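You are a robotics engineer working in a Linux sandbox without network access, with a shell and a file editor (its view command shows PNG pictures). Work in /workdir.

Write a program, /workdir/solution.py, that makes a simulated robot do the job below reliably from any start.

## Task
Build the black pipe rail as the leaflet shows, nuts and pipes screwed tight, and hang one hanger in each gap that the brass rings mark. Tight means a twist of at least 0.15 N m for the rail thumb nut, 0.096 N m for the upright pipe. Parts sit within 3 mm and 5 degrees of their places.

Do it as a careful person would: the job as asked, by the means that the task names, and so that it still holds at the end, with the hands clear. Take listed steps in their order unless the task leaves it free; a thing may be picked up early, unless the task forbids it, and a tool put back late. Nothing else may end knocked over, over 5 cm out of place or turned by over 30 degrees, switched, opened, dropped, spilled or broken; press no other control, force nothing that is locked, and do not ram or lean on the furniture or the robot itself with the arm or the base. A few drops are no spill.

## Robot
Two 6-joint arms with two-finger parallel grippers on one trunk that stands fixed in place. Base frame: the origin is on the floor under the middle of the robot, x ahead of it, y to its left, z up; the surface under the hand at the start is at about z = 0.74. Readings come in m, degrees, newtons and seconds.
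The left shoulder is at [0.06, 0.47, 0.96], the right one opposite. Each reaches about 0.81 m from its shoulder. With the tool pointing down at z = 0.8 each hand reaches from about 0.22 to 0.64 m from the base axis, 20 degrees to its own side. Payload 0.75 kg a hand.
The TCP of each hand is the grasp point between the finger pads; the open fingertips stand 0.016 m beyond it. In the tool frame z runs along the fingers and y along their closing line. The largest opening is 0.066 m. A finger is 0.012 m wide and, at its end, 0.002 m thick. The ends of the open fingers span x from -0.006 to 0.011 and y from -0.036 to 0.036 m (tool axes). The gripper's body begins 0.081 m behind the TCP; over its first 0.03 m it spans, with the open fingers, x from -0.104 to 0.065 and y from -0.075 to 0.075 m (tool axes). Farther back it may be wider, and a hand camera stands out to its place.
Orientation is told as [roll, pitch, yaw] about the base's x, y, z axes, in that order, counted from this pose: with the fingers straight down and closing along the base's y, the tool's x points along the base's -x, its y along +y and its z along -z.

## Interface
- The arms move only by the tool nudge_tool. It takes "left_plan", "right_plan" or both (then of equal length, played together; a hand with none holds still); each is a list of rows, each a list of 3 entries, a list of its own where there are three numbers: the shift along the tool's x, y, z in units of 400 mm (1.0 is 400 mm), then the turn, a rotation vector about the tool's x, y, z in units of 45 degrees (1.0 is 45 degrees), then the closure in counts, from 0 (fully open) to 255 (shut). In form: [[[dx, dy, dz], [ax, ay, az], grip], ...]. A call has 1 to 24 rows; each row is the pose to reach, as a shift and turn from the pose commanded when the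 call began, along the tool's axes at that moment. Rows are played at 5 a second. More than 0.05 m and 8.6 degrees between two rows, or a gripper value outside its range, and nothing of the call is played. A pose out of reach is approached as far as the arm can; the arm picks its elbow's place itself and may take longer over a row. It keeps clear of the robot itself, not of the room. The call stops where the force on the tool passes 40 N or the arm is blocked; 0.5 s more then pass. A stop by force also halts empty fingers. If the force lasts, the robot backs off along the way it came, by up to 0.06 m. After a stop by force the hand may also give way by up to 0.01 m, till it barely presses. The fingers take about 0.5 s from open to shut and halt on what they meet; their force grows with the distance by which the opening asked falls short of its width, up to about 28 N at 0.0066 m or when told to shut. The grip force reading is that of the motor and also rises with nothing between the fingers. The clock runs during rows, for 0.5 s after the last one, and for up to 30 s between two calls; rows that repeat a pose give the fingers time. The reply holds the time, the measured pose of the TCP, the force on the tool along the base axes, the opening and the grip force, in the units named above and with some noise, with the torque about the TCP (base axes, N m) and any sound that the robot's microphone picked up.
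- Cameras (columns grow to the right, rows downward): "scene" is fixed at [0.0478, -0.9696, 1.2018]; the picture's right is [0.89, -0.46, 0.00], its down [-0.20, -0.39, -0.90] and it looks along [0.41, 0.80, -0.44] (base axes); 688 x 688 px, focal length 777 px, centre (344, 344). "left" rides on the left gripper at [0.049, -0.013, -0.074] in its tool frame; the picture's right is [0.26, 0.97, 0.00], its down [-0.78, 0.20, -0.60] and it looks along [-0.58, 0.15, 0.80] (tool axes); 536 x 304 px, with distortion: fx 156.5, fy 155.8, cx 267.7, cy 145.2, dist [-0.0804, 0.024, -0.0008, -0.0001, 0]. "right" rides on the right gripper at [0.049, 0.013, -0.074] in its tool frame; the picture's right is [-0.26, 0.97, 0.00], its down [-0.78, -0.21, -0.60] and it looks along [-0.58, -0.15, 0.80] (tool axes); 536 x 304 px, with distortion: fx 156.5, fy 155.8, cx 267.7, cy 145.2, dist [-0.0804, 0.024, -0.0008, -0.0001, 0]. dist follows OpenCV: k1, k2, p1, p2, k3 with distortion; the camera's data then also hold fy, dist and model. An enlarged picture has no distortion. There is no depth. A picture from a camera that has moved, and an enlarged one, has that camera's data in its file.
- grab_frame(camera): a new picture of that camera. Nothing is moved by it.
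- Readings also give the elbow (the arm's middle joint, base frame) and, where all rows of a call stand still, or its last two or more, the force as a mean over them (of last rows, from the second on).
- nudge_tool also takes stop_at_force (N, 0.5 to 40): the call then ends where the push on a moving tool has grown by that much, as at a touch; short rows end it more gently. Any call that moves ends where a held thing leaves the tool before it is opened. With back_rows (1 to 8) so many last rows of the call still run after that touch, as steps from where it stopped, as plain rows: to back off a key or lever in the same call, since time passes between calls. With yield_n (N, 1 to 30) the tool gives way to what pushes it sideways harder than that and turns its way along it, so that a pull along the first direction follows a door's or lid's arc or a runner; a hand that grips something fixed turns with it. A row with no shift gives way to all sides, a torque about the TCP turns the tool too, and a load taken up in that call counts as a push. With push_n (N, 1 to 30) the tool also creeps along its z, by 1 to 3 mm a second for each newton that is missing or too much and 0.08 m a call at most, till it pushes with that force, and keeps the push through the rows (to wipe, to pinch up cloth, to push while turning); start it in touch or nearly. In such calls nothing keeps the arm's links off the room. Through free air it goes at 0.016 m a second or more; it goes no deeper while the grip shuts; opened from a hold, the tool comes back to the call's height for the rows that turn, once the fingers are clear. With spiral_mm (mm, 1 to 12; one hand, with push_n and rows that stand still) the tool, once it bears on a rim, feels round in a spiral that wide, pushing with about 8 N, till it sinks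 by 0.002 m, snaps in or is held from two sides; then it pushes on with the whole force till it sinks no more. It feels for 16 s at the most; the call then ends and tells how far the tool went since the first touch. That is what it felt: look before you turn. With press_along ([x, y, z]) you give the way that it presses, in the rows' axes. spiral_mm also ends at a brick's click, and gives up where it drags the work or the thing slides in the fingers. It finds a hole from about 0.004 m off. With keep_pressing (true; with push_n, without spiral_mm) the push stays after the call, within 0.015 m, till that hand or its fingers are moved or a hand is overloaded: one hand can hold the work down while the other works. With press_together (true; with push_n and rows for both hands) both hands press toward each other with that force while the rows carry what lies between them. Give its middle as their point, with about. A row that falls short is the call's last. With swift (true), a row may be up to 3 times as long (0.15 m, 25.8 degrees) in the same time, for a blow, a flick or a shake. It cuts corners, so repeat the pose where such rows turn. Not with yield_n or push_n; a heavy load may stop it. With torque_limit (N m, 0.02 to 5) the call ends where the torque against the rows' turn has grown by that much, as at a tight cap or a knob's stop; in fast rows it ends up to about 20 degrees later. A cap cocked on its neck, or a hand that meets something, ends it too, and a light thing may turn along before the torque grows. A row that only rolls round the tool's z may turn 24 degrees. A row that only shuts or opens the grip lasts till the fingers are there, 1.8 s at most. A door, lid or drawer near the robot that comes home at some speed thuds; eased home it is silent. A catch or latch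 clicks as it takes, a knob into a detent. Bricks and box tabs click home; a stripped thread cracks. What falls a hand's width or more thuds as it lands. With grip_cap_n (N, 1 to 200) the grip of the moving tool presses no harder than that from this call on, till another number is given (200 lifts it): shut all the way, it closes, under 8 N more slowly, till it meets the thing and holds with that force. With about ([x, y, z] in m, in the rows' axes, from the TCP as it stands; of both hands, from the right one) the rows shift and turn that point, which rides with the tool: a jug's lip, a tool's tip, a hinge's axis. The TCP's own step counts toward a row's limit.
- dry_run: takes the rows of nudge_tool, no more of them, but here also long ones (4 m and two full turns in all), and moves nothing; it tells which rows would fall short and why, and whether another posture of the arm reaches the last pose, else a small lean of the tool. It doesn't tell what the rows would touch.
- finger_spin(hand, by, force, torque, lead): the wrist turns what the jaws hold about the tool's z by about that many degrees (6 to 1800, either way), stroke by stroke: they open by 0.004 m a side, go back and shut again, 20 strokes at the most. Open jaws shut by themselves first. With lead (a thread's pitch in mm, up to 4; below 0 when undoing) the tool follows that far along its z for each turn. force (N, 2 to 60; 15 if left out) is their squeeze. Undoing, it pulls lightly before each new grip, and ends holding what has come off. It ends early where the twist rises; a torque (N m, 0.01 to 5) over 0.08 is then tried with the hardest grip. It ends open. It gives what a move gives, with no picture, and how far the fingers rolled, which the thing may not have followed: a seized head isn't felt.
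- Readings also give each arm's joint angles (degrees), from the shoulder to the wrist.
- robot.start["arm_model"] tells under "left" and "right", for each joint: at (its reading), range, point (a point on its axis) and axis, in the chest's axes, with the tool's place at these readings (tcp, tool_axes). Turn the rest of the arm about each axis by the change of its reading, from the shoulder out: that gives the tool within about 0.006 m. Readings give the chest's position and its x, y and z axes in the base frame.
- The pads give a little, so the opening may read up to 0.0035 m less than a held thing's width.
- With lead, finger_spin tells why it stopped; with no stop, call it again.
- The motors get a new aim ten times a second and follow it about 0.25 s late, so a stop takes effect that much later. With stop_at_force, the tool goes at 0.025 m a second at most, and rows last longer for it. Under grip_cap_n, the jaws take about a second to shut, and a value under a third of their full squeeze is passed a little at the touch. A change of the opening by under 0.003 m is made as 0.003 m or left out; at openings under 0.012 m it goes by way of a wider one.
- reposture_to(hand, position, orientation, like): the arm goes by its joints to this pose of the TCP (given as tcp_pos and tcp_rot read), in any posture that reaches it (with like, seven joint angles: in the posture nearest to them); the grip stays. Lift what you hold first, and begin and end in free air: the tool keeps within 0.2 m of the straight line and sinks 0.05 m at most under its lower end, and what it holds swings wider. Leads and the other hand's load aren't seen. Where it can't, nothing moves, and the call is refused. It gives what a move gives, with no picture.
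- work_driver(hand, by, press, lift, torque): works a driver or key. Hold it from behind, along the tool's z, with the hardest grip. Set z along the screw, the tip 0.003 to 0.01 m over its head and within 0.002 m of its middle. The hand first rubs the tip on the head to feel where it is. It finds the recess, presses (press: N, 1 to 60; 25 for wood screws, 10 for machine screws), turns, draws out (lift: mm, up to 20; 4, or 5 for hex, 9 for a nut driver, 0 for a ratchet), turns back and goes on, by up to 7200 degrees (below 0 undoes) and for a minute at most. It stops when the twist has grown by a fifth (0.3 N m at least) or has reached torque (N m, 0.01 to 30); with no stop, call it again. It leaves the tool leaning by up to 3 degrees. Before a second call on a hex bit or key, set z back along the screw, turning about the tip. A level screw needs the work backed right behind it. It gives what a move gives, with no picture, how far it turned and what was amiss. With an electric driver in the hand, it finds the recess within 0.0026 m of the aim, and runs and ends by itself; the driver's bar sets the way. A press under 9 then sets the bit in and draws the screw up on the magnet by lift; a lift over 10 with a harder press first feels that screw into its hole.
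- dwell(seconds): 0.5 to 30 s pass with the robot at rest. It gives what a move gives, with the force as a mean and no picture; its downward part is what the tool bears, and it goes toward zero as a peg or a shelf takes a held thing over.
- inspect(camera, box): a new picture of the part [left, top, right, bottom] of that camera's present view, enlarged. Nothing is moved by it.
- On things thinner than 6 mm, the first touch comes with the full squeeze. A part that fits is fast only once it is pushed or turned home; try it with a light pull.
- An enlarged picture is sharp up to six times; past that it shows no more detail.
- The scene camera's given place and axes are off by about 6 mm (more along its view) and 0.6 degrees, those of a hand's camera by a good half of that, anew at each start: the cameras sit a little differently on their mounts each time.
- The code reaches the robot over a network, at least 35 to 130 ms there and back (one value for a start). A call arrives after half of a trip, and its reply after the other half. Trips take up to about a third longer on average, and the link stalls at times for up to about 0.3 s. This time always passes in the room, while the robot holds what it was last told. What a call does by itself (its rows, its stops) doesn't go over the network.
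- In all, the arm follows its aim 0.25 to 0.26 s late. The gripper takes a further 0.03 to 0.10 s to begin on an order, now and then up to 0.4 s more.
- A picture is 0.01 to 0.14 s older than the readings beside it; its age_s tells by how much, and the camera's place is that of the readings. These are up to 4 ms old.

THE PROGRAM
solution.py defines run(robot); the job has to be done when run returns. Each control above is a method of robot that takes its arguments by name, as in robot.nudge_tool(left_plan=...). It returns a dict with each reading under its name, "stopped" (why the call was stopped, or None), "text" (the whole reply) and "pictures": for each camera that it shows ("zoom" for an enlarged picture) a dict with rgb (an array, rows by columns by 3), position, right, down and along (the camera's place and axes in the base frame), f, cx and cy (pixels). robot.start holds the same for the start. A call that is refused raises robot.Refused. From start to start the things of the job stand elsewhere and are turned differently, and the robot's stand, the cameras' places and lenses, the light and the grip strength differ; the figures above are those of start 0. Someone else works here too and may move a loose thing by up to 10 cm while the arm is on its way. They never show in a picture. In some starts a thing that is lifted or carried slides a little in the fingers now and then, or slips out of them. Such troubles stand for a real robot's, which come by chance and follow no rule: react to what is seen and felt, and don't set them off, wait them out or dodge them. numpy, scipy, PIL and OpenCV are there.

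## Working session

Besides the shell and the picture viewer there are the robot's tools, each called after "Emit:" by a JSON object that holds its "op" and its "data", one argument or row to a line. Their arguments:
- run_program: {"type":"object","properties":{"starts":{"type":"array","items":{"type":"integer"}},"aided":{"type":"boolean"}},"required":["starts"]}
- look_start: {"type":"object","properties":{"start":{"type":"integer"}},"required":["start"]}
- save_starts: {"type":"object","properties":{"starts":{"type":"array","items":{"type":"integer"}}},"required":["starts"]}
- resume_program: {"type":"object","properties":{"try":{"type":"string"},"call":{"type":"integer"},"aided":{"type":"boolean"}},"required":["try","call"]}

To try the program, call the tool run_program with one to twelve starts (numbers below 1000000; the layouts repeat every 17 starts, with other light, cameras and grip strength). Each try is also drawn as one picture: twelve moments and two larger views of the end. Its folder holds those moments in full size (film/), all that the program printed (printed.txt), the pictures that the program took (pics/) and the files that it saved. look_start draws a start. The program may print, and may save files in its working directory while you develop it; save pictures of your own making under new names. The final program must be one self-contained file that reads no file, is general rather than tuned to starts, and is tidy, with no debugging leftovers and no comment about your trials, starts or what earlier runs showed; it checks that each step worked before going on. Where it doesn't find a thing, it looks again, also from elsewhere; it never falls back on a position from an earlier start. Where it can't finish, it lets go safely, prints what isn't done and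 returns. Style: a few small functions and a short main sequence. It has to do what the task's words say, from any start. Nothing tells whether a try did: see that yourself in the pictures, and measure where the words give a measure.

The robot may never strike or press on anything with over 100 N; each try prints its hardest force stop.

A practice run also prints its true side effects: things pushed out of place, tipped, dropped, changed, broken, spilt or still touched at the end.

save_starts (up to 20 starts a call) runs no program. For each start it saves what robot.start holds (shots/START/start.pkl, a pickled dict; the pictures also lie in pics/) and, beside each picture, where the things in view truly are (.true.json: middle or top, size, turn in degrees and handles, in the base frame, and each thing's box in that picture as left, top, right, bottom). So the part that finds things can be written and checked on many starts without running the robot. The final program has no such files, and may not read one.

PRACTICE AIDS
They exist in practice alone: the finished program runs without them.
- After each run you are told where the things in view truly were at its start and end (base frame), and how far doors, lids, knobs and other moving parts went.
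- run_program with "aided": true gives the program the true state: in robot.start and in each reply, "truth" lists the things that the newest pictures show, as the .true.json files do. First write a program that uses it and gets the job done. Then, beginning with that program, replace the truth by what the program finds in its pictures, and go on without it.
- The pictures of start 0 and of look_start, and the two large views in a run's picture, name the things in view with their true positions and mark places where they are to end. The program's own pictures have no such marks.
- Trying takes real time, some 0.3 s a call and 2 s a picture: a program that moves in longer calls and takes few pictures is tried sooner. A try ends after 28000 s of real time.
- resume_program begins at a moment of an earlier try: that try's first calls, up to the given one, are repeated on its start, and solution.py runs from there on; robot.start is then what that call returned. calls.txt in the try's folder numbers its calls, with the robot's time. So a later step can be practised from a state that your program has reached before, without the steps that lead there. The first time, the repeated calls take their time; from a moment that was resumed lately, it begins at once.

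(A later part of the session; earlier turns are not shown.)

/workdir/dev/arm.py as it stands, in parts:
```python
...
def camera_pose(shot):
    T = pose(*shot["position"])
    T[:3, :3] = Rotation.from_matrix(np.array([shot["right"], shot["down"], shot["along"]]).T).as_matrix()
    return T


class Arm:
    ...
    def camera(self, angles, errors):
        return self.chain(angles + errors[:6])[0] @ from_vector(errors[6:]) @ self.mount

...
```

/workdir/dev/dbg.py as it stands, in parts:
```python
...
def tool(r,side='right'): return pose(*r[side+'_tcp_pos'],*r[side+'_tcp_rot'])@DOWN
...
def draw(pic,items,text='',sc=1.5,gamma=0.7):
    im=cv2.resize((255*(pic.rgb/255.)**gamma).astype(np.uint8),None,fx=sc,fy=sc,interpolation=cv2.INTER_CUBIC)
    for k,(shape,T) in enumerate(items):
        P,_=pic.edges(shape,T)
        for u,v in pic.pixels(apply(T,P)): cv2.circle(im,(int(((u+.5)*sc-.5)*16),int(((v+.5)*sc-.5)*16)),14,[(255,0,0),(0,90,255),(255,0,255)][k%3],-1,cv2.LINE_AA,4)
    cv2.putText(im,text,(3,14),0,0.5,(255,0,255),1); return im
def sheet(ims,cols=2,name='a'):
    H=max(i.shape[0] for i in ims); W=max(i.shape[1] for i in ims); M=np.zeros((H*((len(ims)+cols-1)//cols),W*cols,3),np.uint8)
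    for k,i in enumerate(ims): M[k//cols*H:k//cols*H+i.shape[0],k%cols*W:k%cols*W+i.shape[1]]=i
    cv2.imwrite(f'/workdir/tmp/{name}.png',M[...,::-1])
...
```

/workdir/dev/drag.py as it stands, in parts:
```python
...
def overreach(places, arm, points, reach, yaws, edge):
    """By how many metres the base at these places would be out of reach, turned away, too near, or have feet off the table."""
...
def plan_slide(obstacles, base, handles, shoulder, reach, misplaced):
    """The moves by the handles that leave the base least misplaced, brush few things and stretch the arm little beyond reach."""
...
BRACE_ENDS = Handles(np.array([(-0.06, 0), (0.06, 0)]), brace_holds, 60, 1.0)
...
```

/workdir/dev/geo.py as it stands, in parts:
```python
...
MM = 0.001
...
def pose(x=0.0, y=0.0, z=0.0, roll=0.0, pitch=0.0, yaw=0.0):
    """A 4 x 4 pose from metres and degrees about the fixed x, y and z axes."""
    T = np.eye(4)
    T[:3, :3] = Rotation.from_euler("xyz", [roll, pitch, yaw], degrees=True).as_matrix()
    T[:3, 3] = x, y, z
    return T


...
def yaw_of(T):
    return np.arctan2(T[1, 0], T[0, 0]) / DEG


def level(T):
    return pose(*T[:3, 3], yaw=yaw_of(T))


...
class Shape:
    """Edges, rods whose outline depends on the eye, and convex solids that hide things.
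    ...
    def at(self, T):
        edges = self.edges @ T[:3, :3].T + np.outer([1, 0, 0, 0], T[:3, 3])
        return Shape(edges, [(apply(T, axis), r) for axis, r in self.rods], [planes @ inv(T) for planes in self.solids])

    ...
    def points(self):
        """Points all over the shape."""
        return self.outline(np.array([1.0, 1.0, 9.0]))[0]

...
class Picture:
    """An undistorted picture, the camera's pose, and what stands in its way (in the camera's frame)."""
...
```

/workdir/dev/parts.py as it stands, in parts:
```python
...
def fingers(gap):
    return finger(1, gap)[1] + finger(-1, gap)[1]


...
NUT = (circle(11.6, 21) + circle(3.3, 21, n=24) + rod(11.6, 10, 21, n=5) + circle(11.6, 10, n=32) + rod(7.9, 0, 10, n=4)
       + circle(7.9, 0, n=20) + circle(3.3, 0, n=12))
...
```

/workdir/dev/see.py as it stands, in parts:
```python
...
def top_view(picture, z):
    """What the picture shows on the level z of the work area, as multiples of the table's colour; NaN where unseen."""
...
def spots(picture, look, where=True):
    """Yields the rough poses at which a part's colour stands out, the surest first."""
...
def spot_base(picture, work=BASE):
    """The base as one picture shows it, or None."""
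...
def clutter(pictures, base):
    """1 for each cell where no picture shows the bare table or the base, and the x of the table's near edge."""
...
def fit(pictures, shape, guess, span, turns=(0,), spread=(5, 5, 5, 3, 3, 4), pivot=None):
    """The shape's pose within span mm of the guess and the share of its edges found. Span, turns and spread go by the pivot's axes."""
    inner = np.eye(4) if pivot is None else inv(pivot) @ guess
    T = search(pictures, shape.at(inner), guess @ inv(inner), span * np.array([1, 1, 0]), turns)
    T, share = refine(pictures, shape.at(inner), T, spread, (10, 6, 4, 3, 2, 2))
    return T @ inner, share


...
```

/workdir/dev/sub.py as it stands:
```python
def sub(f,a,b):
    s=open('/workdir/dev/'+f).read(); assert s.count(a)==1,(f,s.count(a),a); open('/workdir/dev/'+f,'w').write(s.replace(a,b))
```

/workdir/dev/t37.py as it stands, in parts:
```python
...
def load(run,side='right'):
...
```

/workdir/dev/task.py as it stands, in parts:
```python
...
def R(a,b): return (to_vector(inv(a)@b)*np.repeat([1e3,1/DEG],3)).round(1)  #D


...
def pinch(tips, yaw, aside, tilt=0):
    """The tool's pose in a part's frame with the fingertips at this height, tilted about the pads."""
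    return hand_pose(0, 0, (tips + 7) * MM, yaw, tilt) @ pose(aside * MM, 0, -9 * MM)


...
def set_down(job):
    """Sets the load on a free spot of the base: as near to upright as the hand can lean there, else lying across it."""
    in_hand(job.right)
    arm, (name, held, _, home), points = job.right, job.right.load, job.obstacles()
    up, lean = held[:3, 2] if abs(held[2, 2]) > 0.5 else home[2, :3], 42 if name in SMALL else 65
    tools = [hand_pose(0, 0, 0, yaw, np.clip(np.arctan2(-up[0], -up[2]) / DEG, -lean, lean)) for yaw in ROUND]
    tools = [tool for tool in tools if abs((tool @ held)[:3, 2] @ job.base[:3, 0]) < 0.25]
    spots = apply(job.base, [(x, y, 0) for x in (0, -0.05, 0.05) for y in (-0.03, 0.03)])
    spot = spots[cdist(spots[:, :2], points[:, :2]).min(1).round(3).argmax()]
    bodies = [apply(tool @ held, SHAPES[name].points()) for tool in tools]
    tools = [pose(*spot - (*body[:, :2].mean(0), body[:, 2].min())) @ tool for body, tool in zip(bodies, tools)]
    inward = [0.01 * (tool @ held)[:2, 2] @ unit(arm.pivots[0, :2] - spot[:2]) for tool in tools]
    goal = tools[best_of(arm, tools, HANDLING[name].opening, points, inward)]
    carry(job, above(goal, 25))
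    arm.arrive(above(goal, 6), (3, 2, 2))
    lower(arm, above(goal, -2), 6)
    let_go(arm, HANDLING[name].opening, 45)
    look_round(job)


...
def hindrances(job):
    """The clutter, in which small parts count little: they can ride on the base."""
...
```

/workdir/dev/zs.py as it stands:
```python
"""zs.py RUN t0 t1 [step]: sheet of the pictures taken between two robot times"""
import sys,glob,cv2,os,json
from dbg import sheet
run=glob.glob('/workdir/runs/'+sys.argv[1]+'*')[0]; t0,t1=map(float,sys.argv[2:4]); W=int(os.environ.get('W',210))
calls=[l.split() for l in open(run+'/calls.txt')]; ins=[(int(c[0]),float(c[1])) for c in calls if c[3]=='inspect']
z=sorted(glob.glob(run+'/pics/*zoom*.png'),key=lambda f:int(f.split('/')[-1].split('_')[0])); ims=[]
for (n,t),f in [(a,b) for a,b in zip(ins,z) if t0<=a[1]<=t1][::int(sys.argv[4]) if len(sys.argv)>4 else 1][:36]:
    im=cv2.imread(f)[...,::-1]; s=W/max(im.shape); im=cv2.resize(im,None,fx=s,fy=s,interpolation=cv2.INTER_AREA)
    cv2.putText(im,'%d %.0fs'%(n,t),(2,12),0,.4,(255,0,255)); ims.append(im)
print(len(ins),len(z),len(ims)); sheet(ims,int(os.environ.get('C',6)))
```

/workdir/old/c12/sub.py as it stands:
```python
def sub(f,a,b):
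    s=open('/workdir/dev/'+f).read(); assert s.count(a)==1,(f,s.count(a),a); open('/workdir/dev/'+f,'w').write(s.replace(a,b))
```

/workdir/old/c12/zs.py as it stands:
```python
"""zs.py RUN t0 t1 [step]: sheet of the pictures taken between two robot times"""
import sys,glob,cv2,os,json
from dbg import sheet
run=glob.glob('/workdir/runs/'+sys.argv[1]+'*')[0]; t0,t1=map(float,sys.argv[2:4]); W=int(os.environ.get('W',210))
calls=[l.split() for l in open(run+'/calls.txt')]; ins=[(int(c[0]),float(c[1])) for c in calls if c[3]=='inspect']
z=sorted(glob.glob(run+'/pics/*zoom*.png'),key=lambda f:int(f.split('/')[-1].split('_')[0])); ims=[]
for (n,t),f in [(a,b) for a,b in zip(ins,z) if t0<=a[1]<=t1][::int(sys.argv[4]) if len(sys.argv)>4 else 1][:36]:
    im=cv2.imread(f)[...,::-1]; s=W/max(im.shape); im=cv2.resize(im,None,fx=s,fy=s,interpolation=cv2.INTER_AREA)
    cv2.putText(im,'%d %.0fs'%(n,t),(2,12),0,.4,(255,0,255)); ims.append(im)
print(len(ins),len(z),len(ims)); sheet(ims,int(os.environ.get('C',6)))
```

View /workdir/runs/064_start224/film.png

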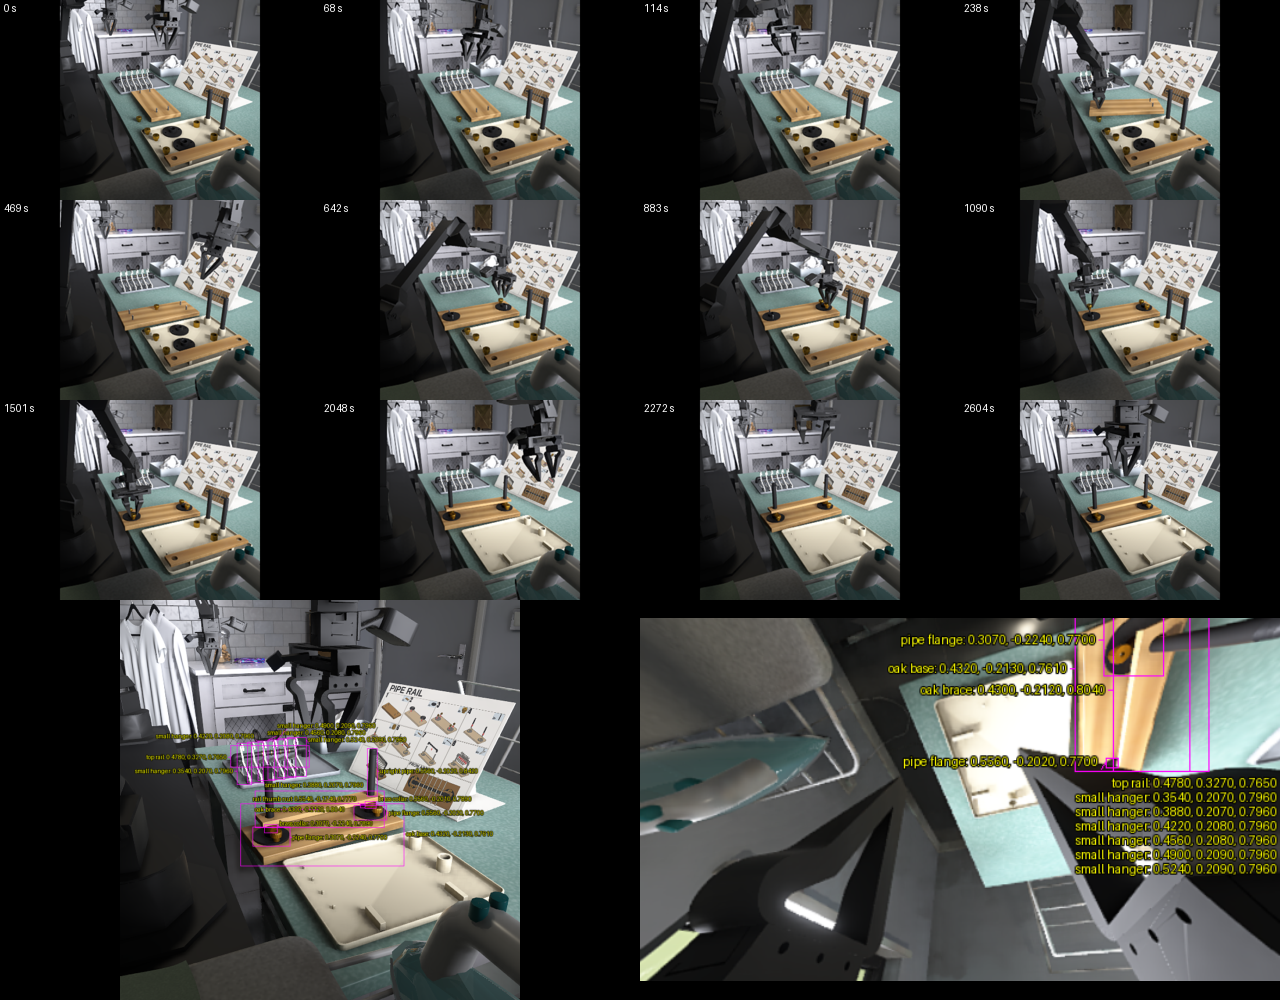

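```bash
cd /workdir/dev; cat > fin.py <<'E'
"""offline pictures of a final-build run (uncalibrated camera)"""
import glob,json,cv2,numpy as np
from main import *
class Fin:
    def __init__(s,run):
        s.d='/workdir/runs/'+run; s.calls=[l.split() for l in open(s.d+'/calls.txt')]
        s.ins=[(int(c[0]),float(c[1])) for c in s.calls if c[3]=='inspect']
        s.z=sorted(glob.glob(s.d+'/pics/*zoom*.png'),key=lambda f:int(f.split('/')[-1].split('_')[0]))
    def shot(s,n):
        f=s.z[[k for k,_ in s.ins].index(n)]; shot=json.load(open(f[:-4]+'.json')); shot['rgb']=cv2.imread(f)[...,::-1].copy(); return shot
    def pic(s,n,screen=Shape()):
        shot=s.shot(n); return Picture(shot,camera_pose(shot),screen)
    def between(s,t0,t1): return [(n,t) for n,t in s.ins if t0<=t<=t1]
E
python - <<'E'
from fin import *
f=Fin('064_start224')
for n,t in f.between(1990,2150):
    s=f.shot(n); print(n,t,s['position'],s['rgb'].shape,s['f'])
E
```

```text
1597 2014.2 [0.3633, -0.1959, 0.8823] (306, 536, 3) 344.1
1598 2014.3 [0.3633, -0.196, 0.8823] (306, 536, 3) 833.2
1602 2020.3 [0.3624, -0.1961, 1.0215] (306, 536, 3) 395.9
1603 2020.5 [0.3624, -0.196, 1.0216] (306, 536, 3) 165.9
1607 2024.6 [0.3342, -0.0815, 1.103] (306, 536, 3) 147.7
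1610 2027.9 [0.3328, -0.2832, 1.1036] (306, 536, 3) 147.7
1613 2031.4 [0.498, -0.2264, 1.1025] (306, 536, 3) 147.7
1616 2035.1 [0.4181, -0.4652, 1.1017] (306, 536, 3) 147.7
1619 2038.6 [0.3289, -0.4043, 1.1037] (306, 536, 3) 147.7
1622 2043.5 [0.2335, -0.5545, 1.1047] (306, 536, 3) 147.7
1625 2046.4 [0.355, -0.5568, 1.1017] (306, 536, 3) 147.7
1628 2049.3 [0.4751, -0.5589, 1.1009] (306, 536, 3) 147.7
1631 2054.1 [0.4012, -0.1564, 1.1022] (306, 536, 3) 147.7
1646 2086.0 [0.4562, -0.2772, 1.0974] (306, 536, 3) 147.7
1647 2086.7 [0.4562, -0.2772, 1.0975] (306, 536, 3) 415.4
1661 2109.2 [0.4268, -0.2441, 1.0973] (306, 536, 3) 147.7
1662 2110.0 [0.4267, -0.244, 1.0974] (306, 536, 3) 398.3
1669 2129.1 [0.3072, -0.0108, 1.0669] (306, 536, 3) 477.5
1670 2129.3 [0.3072, -0.0108, 1.0669] (306, 536, 3) 147.7
1671 2129.9 [0.3072, -0.0108, 1.0667] (306, 536, 3) 635.9
1672 2130.0 [0.3072, -0.0108, 1.0667] (306, 536, 3) 461.7
1677 2136.7 [0.4048, -0.0368, 1.013] (306, 536, 3) 147.7
1678 2137.2 [0.4049, -0.0368, 1.0128] (306, 536, 3) 408.5
1683 2142.1 [0.3794, -0.1001, 1.0223] (306, 536, 3) 147.7
1684 2142.4 [0.3794, -0.1001, 1.0222] (306, 536, 3) 368.0
1689 2148.4 [0.2363, -0.0109, 1.0618] (306, 536, 3) 147.7
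1690 2148.8 [0.2363, -0.0109, 1.0617] (306, 536, 3) 550.2
1691 2149.0 [0.2363, -0.0109, 1.0617] (306, 536, 3) 524.8
```

```bash
cd /workdir/dev; cat > /tmp/c1.py <<'E'
from fin import *
import pickle
f=Fin('064_start224'); job=pickle.load(open('/workdir/runs/054_start173/state_12.pkl','rb'))
scr=fingers(.038).at(inv(job.right.mount))
P=[f.pic(n,scr) for n in (1607,1610,1613,1616,1619,1622,1625,1628,1631)]
base=pose(.43,-.24,.761,yaw=0)
T=spot_base(P[1],job.built); print(T[:2,3],yaw_of(T)); base=level(T)
c,e=clutter(P,base); print(e)
tv=lambda p:np.nan_to_num(top_view(p,.743))
ims=[np.clip(tv(P[k])*140,0,255) for k in (0,8)]+[np.dstack([c*255]*3),np.dstack([job.clutter*255]*3)]
ims=[im[::-1,::-1].astype(np.uint8) for im in ims]
cv2.imwrite('/workdir/tmp/a.png',np.vstack([np.hstack(ims[:2]),np.hstack(ims[2:])])[...,::-1])
job.clutter,job.edge,job.base,job.things=c,e,base,[]
wr=[(0.081, 0.174), (-0.081, 0.174)]; mis=lambda places: overreach(places, job.left, wr, 0.565, (8, 25), job.edge)
for b in base,pose(.432,-.213,.761,yaw=5):
  job.base=b
  for reach in .58,.565,.55:
    plan=plan_slide(hindrances(job), b, BRACE_ENDS.points, job.right.pivots[0,:2], reach, mis); print(reach,len(plan),mis(np.array([[*b[:2,3],yaw_of(b)]])))
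E
PYTHONPATH=.:$PYTHONPATH python /tmp/c1.py
```

```text
[ 0.41635319 -0.20373074] 0.2630916894847763
0.23600000000000007
0.58 18 [0.12705233]
0.565 18 [0.12705233]
0.55 17 [0.12705233]
0.58 19 [0.13129413]
0.565 16 [0.13129413]
0.55 17 [0.13129413]
```

View /workdir/tmp/a.png

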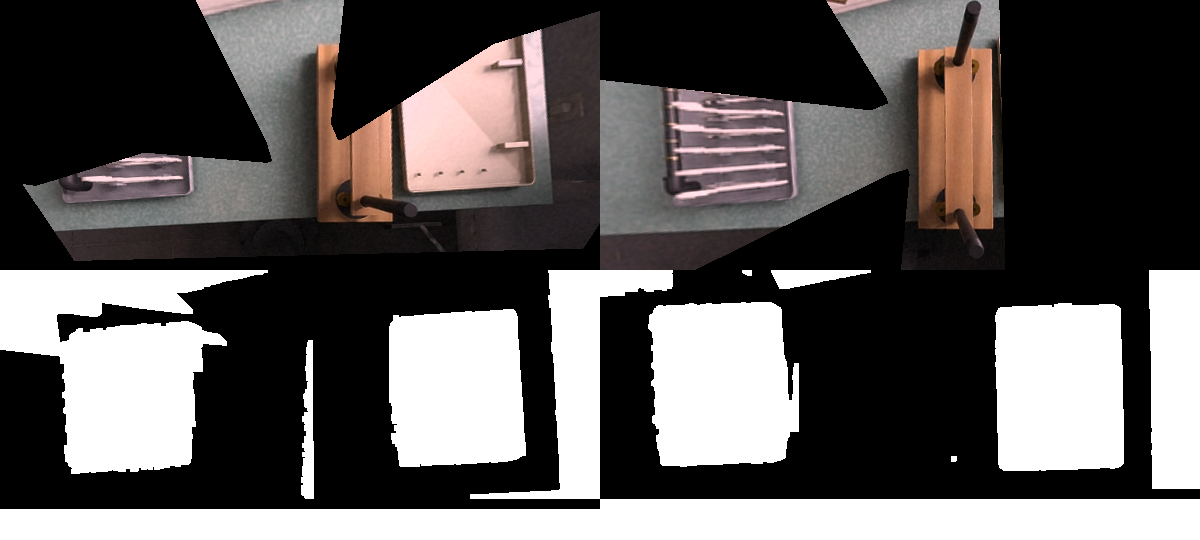

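View /workdir/runs/064_start229/film.png

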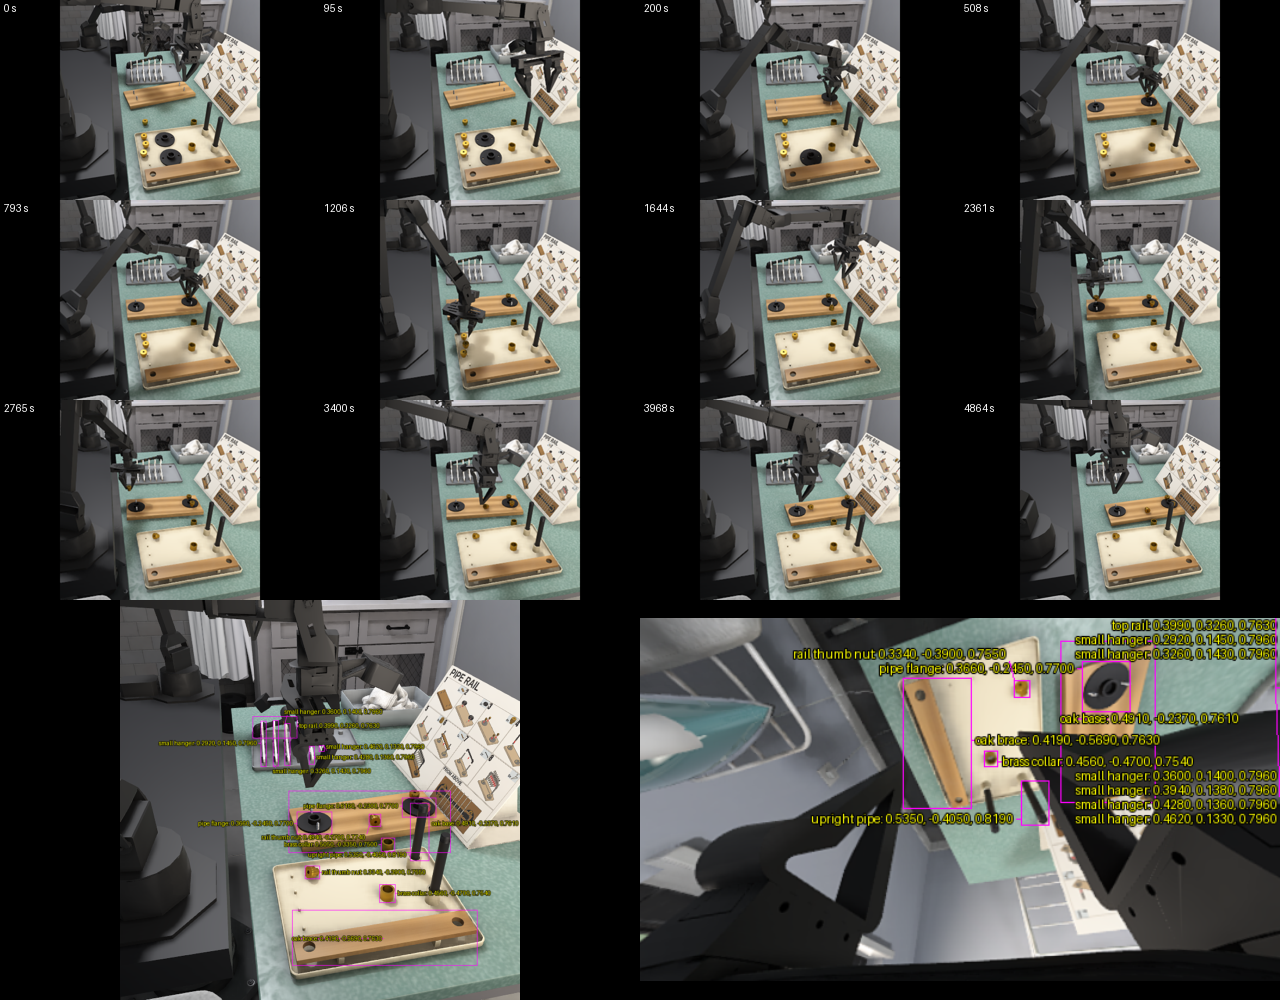

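```bash
cd /workdir/runs; for d in 05[34]_* 061_*; do n=${d##*start}; echo "$d L$((n%17)) A: $(sed -n '/^>> 1 /,/^>> 2 /p' $d/out.txt | grep '^base' | tail -1 | cut -c6-45) pulls $(sed -n '/^>> 1 /,/^>> 2 /p' $d/out.txt | grep -c '^base') B: $(sed -n '/^>> 13 /,/^>> 14 /p' $d/out.txt | grep '^base' | tail -1 | cut -c6-45)"; done | sort -k2.2n | cut -c1-140
```

```text
053_start155 L2 A: [ 0.39 -0.2 ] 179 off 0.000 plan  pulls 5 B: 
053_start156 L3 A: [ 0.39 -0.2 ] -179 off 0.000 plan  pulls 6 B: [ 0.39 -0.19] 3 off 0.080 plan 111111111
053_start157 L4 A: [ 0.39 -0.2 ] -1 off 0.000 plan  pulls 5 B: [ 0.41 -0.11] 11 off 0.000 plan 
053_start158 L5 A: [ 0.4 -0.2] -179 off 0.000 plan  pulls 4 B: [ 0.42 -0.14] 19 off 0.001 plan 
053_start159 L6 A: [ 0.4  -0.25] 11 off 0.000 plan  pulls 5 B: 
053_start160 L7 A: [ 0.57 -0.1 ] 124 off 0.377 plan  pulls 2 B: 
053_start161 L8 A: [ 0.4  -0.22] -3 off 0.001 plan  pulls 4 B: [ 0.41 -0.12] 14 off 0.000 plan 
053_start162 L9 A: [ 0.39 -0.19] 2 off 0.001 plan  pulls 5 B: [ 0.4  -0.13] 12 off 0.000 plan 
053_start163 L10 A: [ 0.4  -0.22] 178 off 0.000 plan  pulls 2 B: [ 0.42 -0.12] 14 off 0.000 plan 
053_start166 L13 A: [ 0.4  -0.21] 179 off 0.000 plan  pulls 6 B: [ 0.4  -0.13] 10 off 0.003 plan 
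053_start168 L15 A: [ 0.39 -0.2 ] -177 off 0.000 plan  pulls 6 B: 
053_start169 L16 A: [ 0.39 -0.2 ] 7 off 0.004 plan  pulls 1 B: [ 0.4  -0.15] 15 off 0.006 plan 
054_start170 L0 A: [ 0.39 -0.21] 179 off 0.000 plan  pulls 6 B: [ 0.41 -0.13] 15 off 0.001 plan 
054_start172 L2 A: [ 0.43 -0.25] -176 off 0.000 plan  pulls 6 B: 
054_start173 L3 A: [ 0.42 -0.21] 177 off 0.005 plan  pulls 7 B: [ 0.44 -0.08] 11 off 0.000 plan 
054_start176 L6 A: [ 0.43 -0.26] -2 off 0.000 plan  pulls 5 B: 
054_start177 L7 A: [ 0.43 -0.21] 176 off 0.011 plan  pulls 7 B: [ 0.45 -0.1 ] 17 off 0.000 plan 
054_start180 L10 A: [ 0.42 -0.22] 178 off 0.000 plan  pulls 2 B: [ 0.41 -0.11] 10 off 0.000 plan 
054_start181 L11 A: [ 0.39 -0.2 ] -176 off 0.000 plan  pulls 7 B: [ 0.39 -0.12] 19 off 0.000 plan 
054_start182 L12 A: [ 0.39 -0.2 ] -1 off 0.000 plan  pulls 2 B: [ 0.44 -0.1 ] 11 off 0.006 plan 
054_start184 L14 A: [ 0.4  -0.19] 177 off 0.000 plan  pulls 7 B: [ 0.41 -0.12] 9 off 0.005 plan 
054_start185 L15 A: [ 0.39 -0.17] 178 off 0.000 plan  pulls 7 B: 
054_start188 L1 A: [ 0.44 -0.26] 1 off 0.000 plan  pulls 3 B: [ 0.45 -0.13] 25 off 0.004 plan 
054_start194 L7 A: [ 0.42 -0.21] 178 off 0.002 plan  pulls 9 B: 
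061_start174 L4 A: [ 0.4 -0.2] 5 off 0.000 plan  pulls 6 B: [ 0.42 -0.13] 17 off 0.000 plan 
061_start175 L5 A: [ 0.39 -0.19] -177 off 0.000 plan  pulls 4 B: [ 0.41 -0.12] 14 off 0.000 plan 
061_start181 L11 A: [ 0.39 -0.17] -180 off 0.002 plan  pulls 7 B: 
061_start215 L11 A: [ 0.39 -0.18] 180 off 0.001 plan  pulls 7 B: [ 0.4  -0.09] 17 off 0.000 plan 
061_start216 L12 A: [ 0.39 -0.2 ] 0 off 0.000 plan  pulls 2 B: [ 0.42 -0.12] 14 off 0.000 plan 
061_start217 L13 A: [ 0.39 -0.19] 175 off 0.005 plan  pulls 5 B: [ 0.41 -0.1 ] 10 off 0.000 plan 
061_start218 L14 A: [ 0.4  -0.18] -179 off 0.001 plan  pulls 8 B: [ 0.41 -0.12] 12 off 0.003 plan 
061_start219 L15 A: [ 0.39 -0.19] -179 off 0.000 plan  pulls 8 B: [ 0.42 -0.11] 13 off 0.000 plan 
061_start220 L16 A: [ 0.39 -0.2 ] 7 off 0.004 plan  pulls 1 B: [ 0.39 -0.15] 18 off 0.000 plan 
061_start221 L0 A: [ 0.39 -0.18] -176 off 0.002 plan  pulls 8 B: [ 0.45 -0.09] 16 off 0.000 plan 
061_start222 L1 A: [ 0.44 -0.26] -3 off 0.000 plan  pulls 6 B: [ 0.46 -0.12] 25 off 0.000 plan 
061_start223 L2 A: [ 0.42 -0.25] 178 off 0.000 plan  pulls 7 B: [ 0.46 -0.12] 24 off 0.002 plan 
```

```bash
cd /workdir/dev; python zs.py 064_start229 380 1230 2
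```

```text
1616 1616 36
```

View /workdir/tmp/a.png

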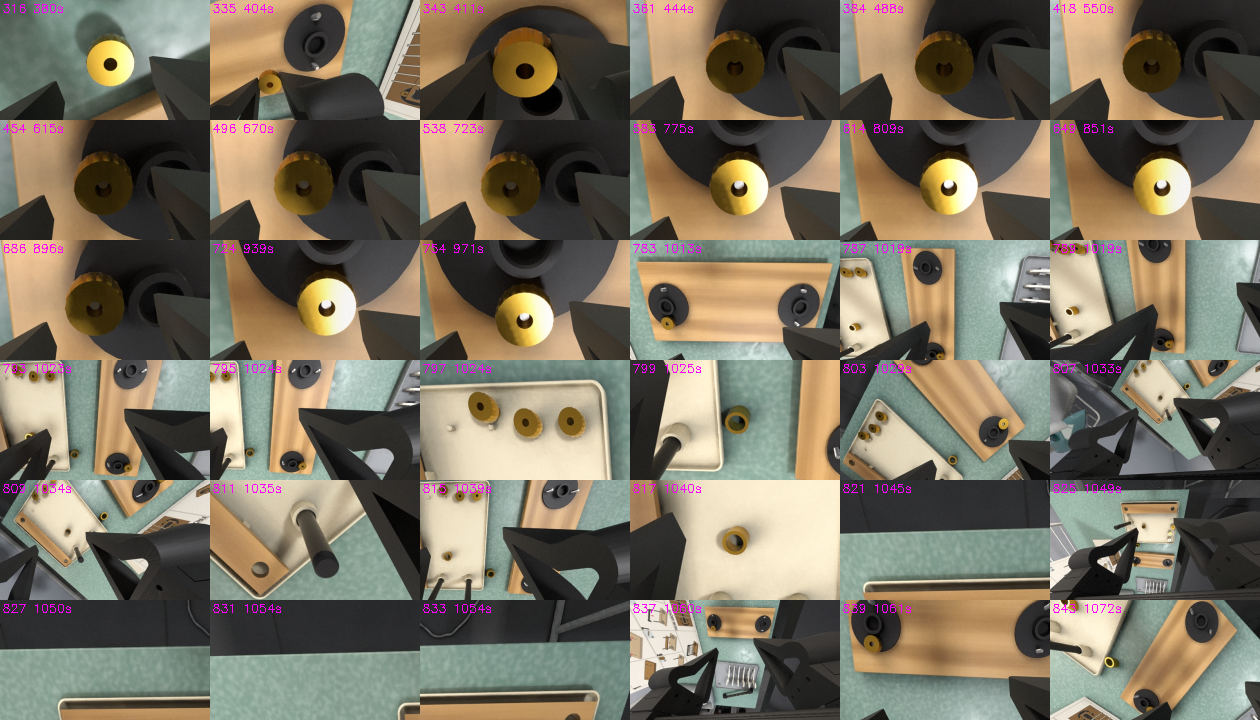

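```bash
cd /workdir/dev; python zs.py 064_start229 1195 1420 1
```

```text
1616 1616 36
```

View /workdir/tmp/a.png

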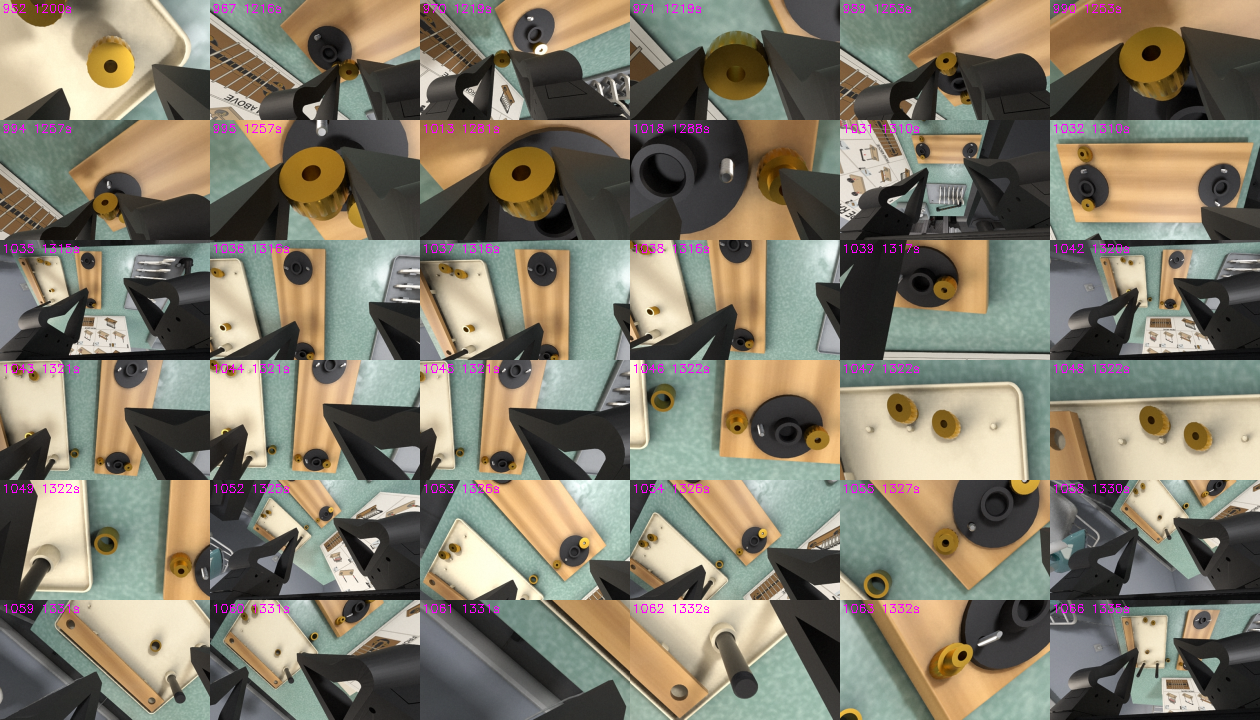

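```bash
cd /workdir/dev; ls ../runs/064_start228/film; python - <<'E'
import cv2,glob,numpy as np
fs=sorted(glob.glob('/workdir/runs/064_start228/film/*.png'))
ims=[]
for f in fs[2:]:
    im=cv2.imread(f)[230:560,100:540]; cv2.putText(im,f.split('/')[-1],(3,14),0,.5,(255,0,255)); ims.append(im)
ims+= [ims[0]*0]*(12-len(ims))
cv2.imwrite('/workdir/tmp/a.png',np.vstack([np.hstack(ims[k:k+4]) for k in (0,4,8)]))
E
```

```text
00_0s.png
01_52s.png
02_91s.png
03_156s.png
04_244s.png
05_375s.png
06_519s.png
07_711s.png
08_878s.png
09_1078s.png
10_1259s.png
11_1475s.png
```

View /workdir/tmp/a.png

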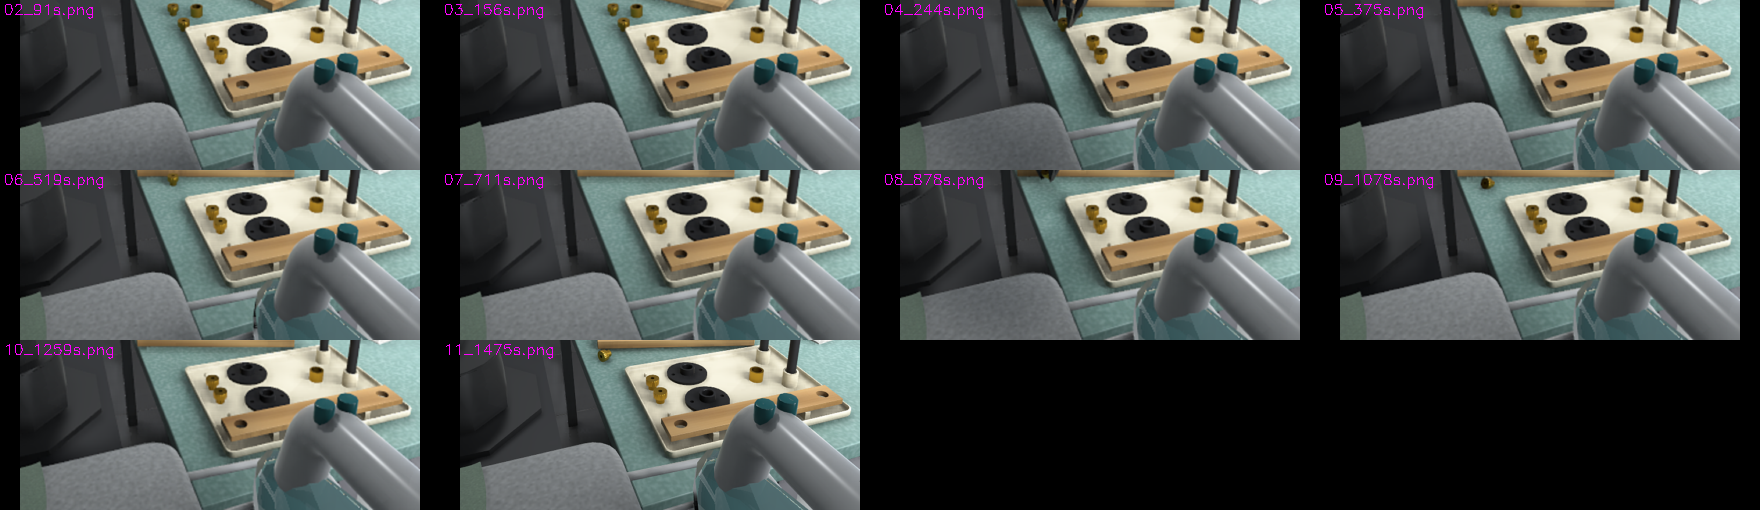

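```bash
cd /workdir/dev; python - <<'E'
import cv2,glob,numpy as np
fs=sorted(glob.glob('/workdir/runs/064_start228/film/*.png'))
ims=[]
for f in fs[4:]:
    im=cv2.resize(cv2.imread(f)[110:290,190:450],None,fx=1.5,fy=1.5,interpolation=cv2.INTER_CUBIC); cv2.putText(im,f.split('/')[-1],(3,14),0,.5,(255,0,255)); ims.append(im)
cv2.imwrite('/workdir/tmp/a.png',np.vstack([np.hstack(ims[k:k+4]) for k in (0,4)]))
from fin import *
f=Fin('064_start228'); last=None
for n,t in f.between(690,1475):
    s=f.shot(n)
    if s['position'][2]<.96: print(n,t,s['position'],s['along'])
E
```

```text
653 691.7 [0.2793, -0.2434, 0.8834] [0.5122, 0.3102, -0.8009]
791 833.9 [0.269, -0.2481, 0.8824] [0.549, 0.2539, -0.7963]
808 852.9 [0.2695, -0.2454, 0.8745] [0.5551, 0.2449, -0.795]
945 995.6 [0.3589, -0.2288, 0.9029] [0.4717, 0.3793, -0.796]
957 1007.1 [0.3573, -0.2295, 0.8955] [0.4724, 0.373, -0.7985]
1071 1113.4 [0.4265, -0.1725, 0.9148] [0.1263, -0.0293, -0.9915]
1084 1126.7 [0.4261, -0.1701, 0.9055] [0.1211, -0.0318, -0.9922]
1192 1230.7 [0.2579, -0.2481, 0.8808] [0.5658, 0.1855, -0.8034]
1212 1254.6 [0.2609, -0.245, 0.8738] [0.5713, 0.1861, -0.7994]
1362 1412.4 [0.2605, -0.2469, 0.883] [0.5747, 0.1812, -0.798]
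1380 1432.8 [0.2613, -0.2455, 0.8748] [0.5709, 0.187, -0.7995]
```

View /workdir/tmp/a.png

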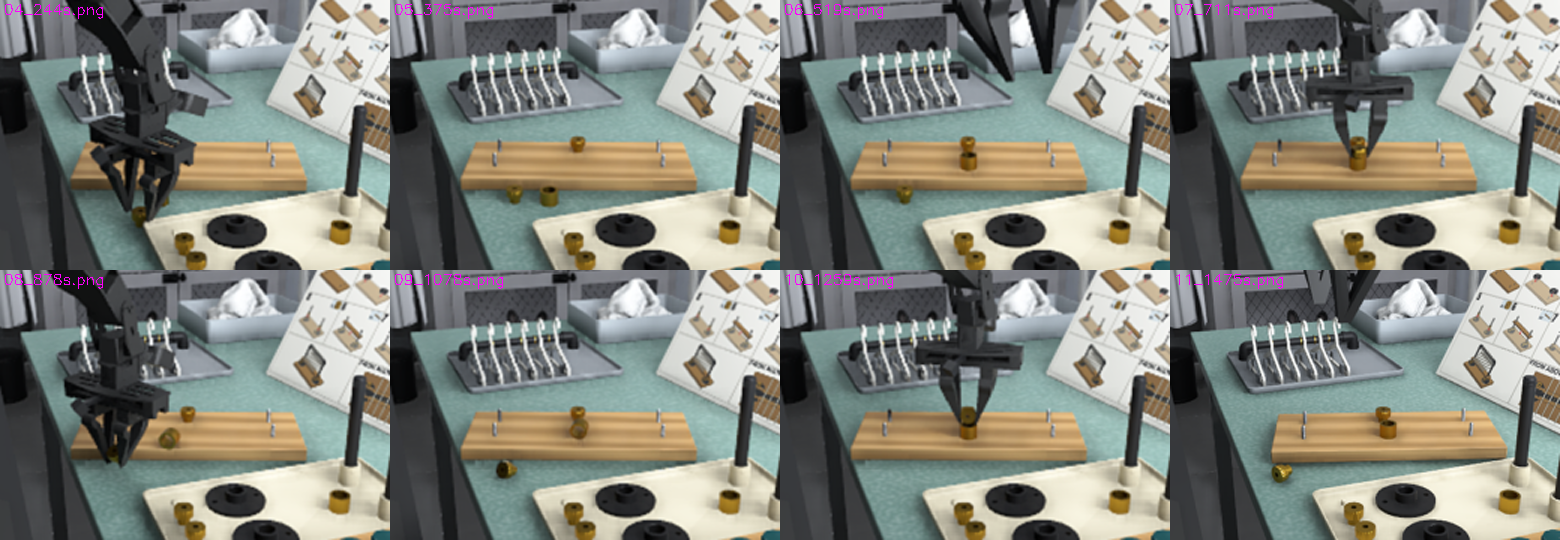

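```bash
cd /workdir/dev; cat > /tmp/e7.py <<'E'
from sub import sub
sub('task.py','''    spot = spots[cdist(spots[:, :2], points[:, :2]).min(1).round(3).argmax()]''',
'''    spot = spots[cdist(spots[:, :2], points[points[:, 2] > job.base[2, 3] + 2 * MM, :2]).min(1).round(3).argmax()]''')
E
PYTHONPATH=.:$PYTHONPATH python /tmp/e7.py
cat > /tmp/c2.py <<'E'
from fin import *
import pickle
from dbg import draw,sheet
f=Fin('064_start229'); job=pickle.load(open('/workdir/runs/054_start173/state_12.pkl','rb')); a=job.right
ims=[]
held=inv(pinch(8,0,-1))
for n in 971,990,995,1013:
    p=f.pic(n,fingers(.023).at(inv(a.mount))); tool=p.camera@inv(a.mount); pads=tool@pose(z=12*MM,roll=90)
    if n==971:
        T,s=fit([p],NUT,tool@held,8,np.linspace(-12,12,7),(4,4,4,2,2,2),pads); held=inv(tool)@T
    out=[]
    for span,turns in (6,np.linspace(-12,12,7)),((5,24,0),np.linspace(-12,12,7)),(6,np.linspace(-36,36,19)),(8,np.linspace(-96,96,49)):
        T,s=fit([p],NUT,tool@held,span,turns,(2,2,1,.5,1,2),pads); print(n,R(tool@held,T),'%.2f'%s); ims.append(draw(p,[(NUT,T)],'%d %.2f'%(n,s),sc=1))
ims=[cv2.resize(i,(400,228)) for i in ims]; sheet(ims,4)
E
PYTHONPATH=.:$PYTHONPATH python /tmp/c2.py; sed -n '965,1020p' ../runs/064_start229/calls.txt | awk '{printf "%s:%s:%s ", $1,$2,substr($4,1,3)}'
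```

```text
971 [-0.   0.   0.   0.1  0.  -0. ] 0.79
971 [-0.   0.   0.   0.1  0.  -0. ] 0.79
971 [-0.   0.   0.   0.1  0.  -0. ] 0.79
971 [-0.   0.   0.   0.1  0.  -0. ] 0.79
990 [-8.2 -0.3 -2.9 -0.   8.1 -0.2] 0.20
990 [-5.8 -0.5 -5.3 -0.   4.2 -0.1] 0.21
990 [-8.2 -0.3 -2.9 -0.   8.1 -0.2] 0.20
990 [ 12.3   0.3  11.7  -0.2 -65.5   1.5] 0.85
995 [-6.2 -0.3 -5.  -0.   4.4 -0.1] 0.31
995 [-6.1 -0.4 -5.2 -0.   4.4 -0.1] 0.28
995 [-6.2 -0.3 -5.  -0.   4.4 -0.1] 0.31
995 [ 12.2   0.4  12.   -0.2 -65.6   1.5] 0.84
1013 [-6.4 -0.4 -3.9 -0.   3.8 -0.1] 0.26
1013 [-4.3 -0.4 -5.8 -0.  -0.1  0. ] 0.25
1013 [-6.4 -0.4 -3.9 -0.   3.8 -0.1] 0.26
1013 [ 12.2   0.3  11.7  -0.3 -65.6   1.5] 0.87
965:1215.4:nud 966:1216.4:dwe 967:1216.5:ins 968:1217.9:nud 969:1219.0:dwe 970:1219.1:ins 971:1219.2:ins 972:1220.6:nud 973:1222.2:nud 974:1223.8:nud 975:1225.3:nud 976:1226.9:nud 977:1228.5:nud 978:1230.1:nud 979:1231.7:nud 980:1233.3:nud 981:1234.8:nud 982:1236.4:nud 983:1238.0:nud 984:1238.8:nud 985:1239.6:nud 986:1240.3:nud 987:1251.8:nud 988:1252.9:dwe 989:1253.0:ins 990:1253.1:ins 991:1254.8:nud 992:1255.6:nud 993:1256.7:dwe 994:1256.8:ins 995:1256.8:ins 996:1258.6:nud 997:1260.2:nud 998:1261.8:nud 999:1263.4:nud 1000:1265.0:nud 1001:1266.5:nud 1002:1268.1:nud 1003:1269.7:nud 1004:1271.3:nud 1005:1272.9:nud 1006:1274.5:nud 1007:1276.0:nud 1008:1277.6:nud 1009:1278.4:nud 1010:1279.2:nud 1011:1280.0:nud 1012:1281.0:dwe 1013:1281.1:ins 1014:1283.3:nud 1015:1284.3:nud 1016:1286.5:nud 1017:1287.6:dwe 1018:1287.7:ins 1019:1288.7:nud 1020:1290.1:nud 
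```

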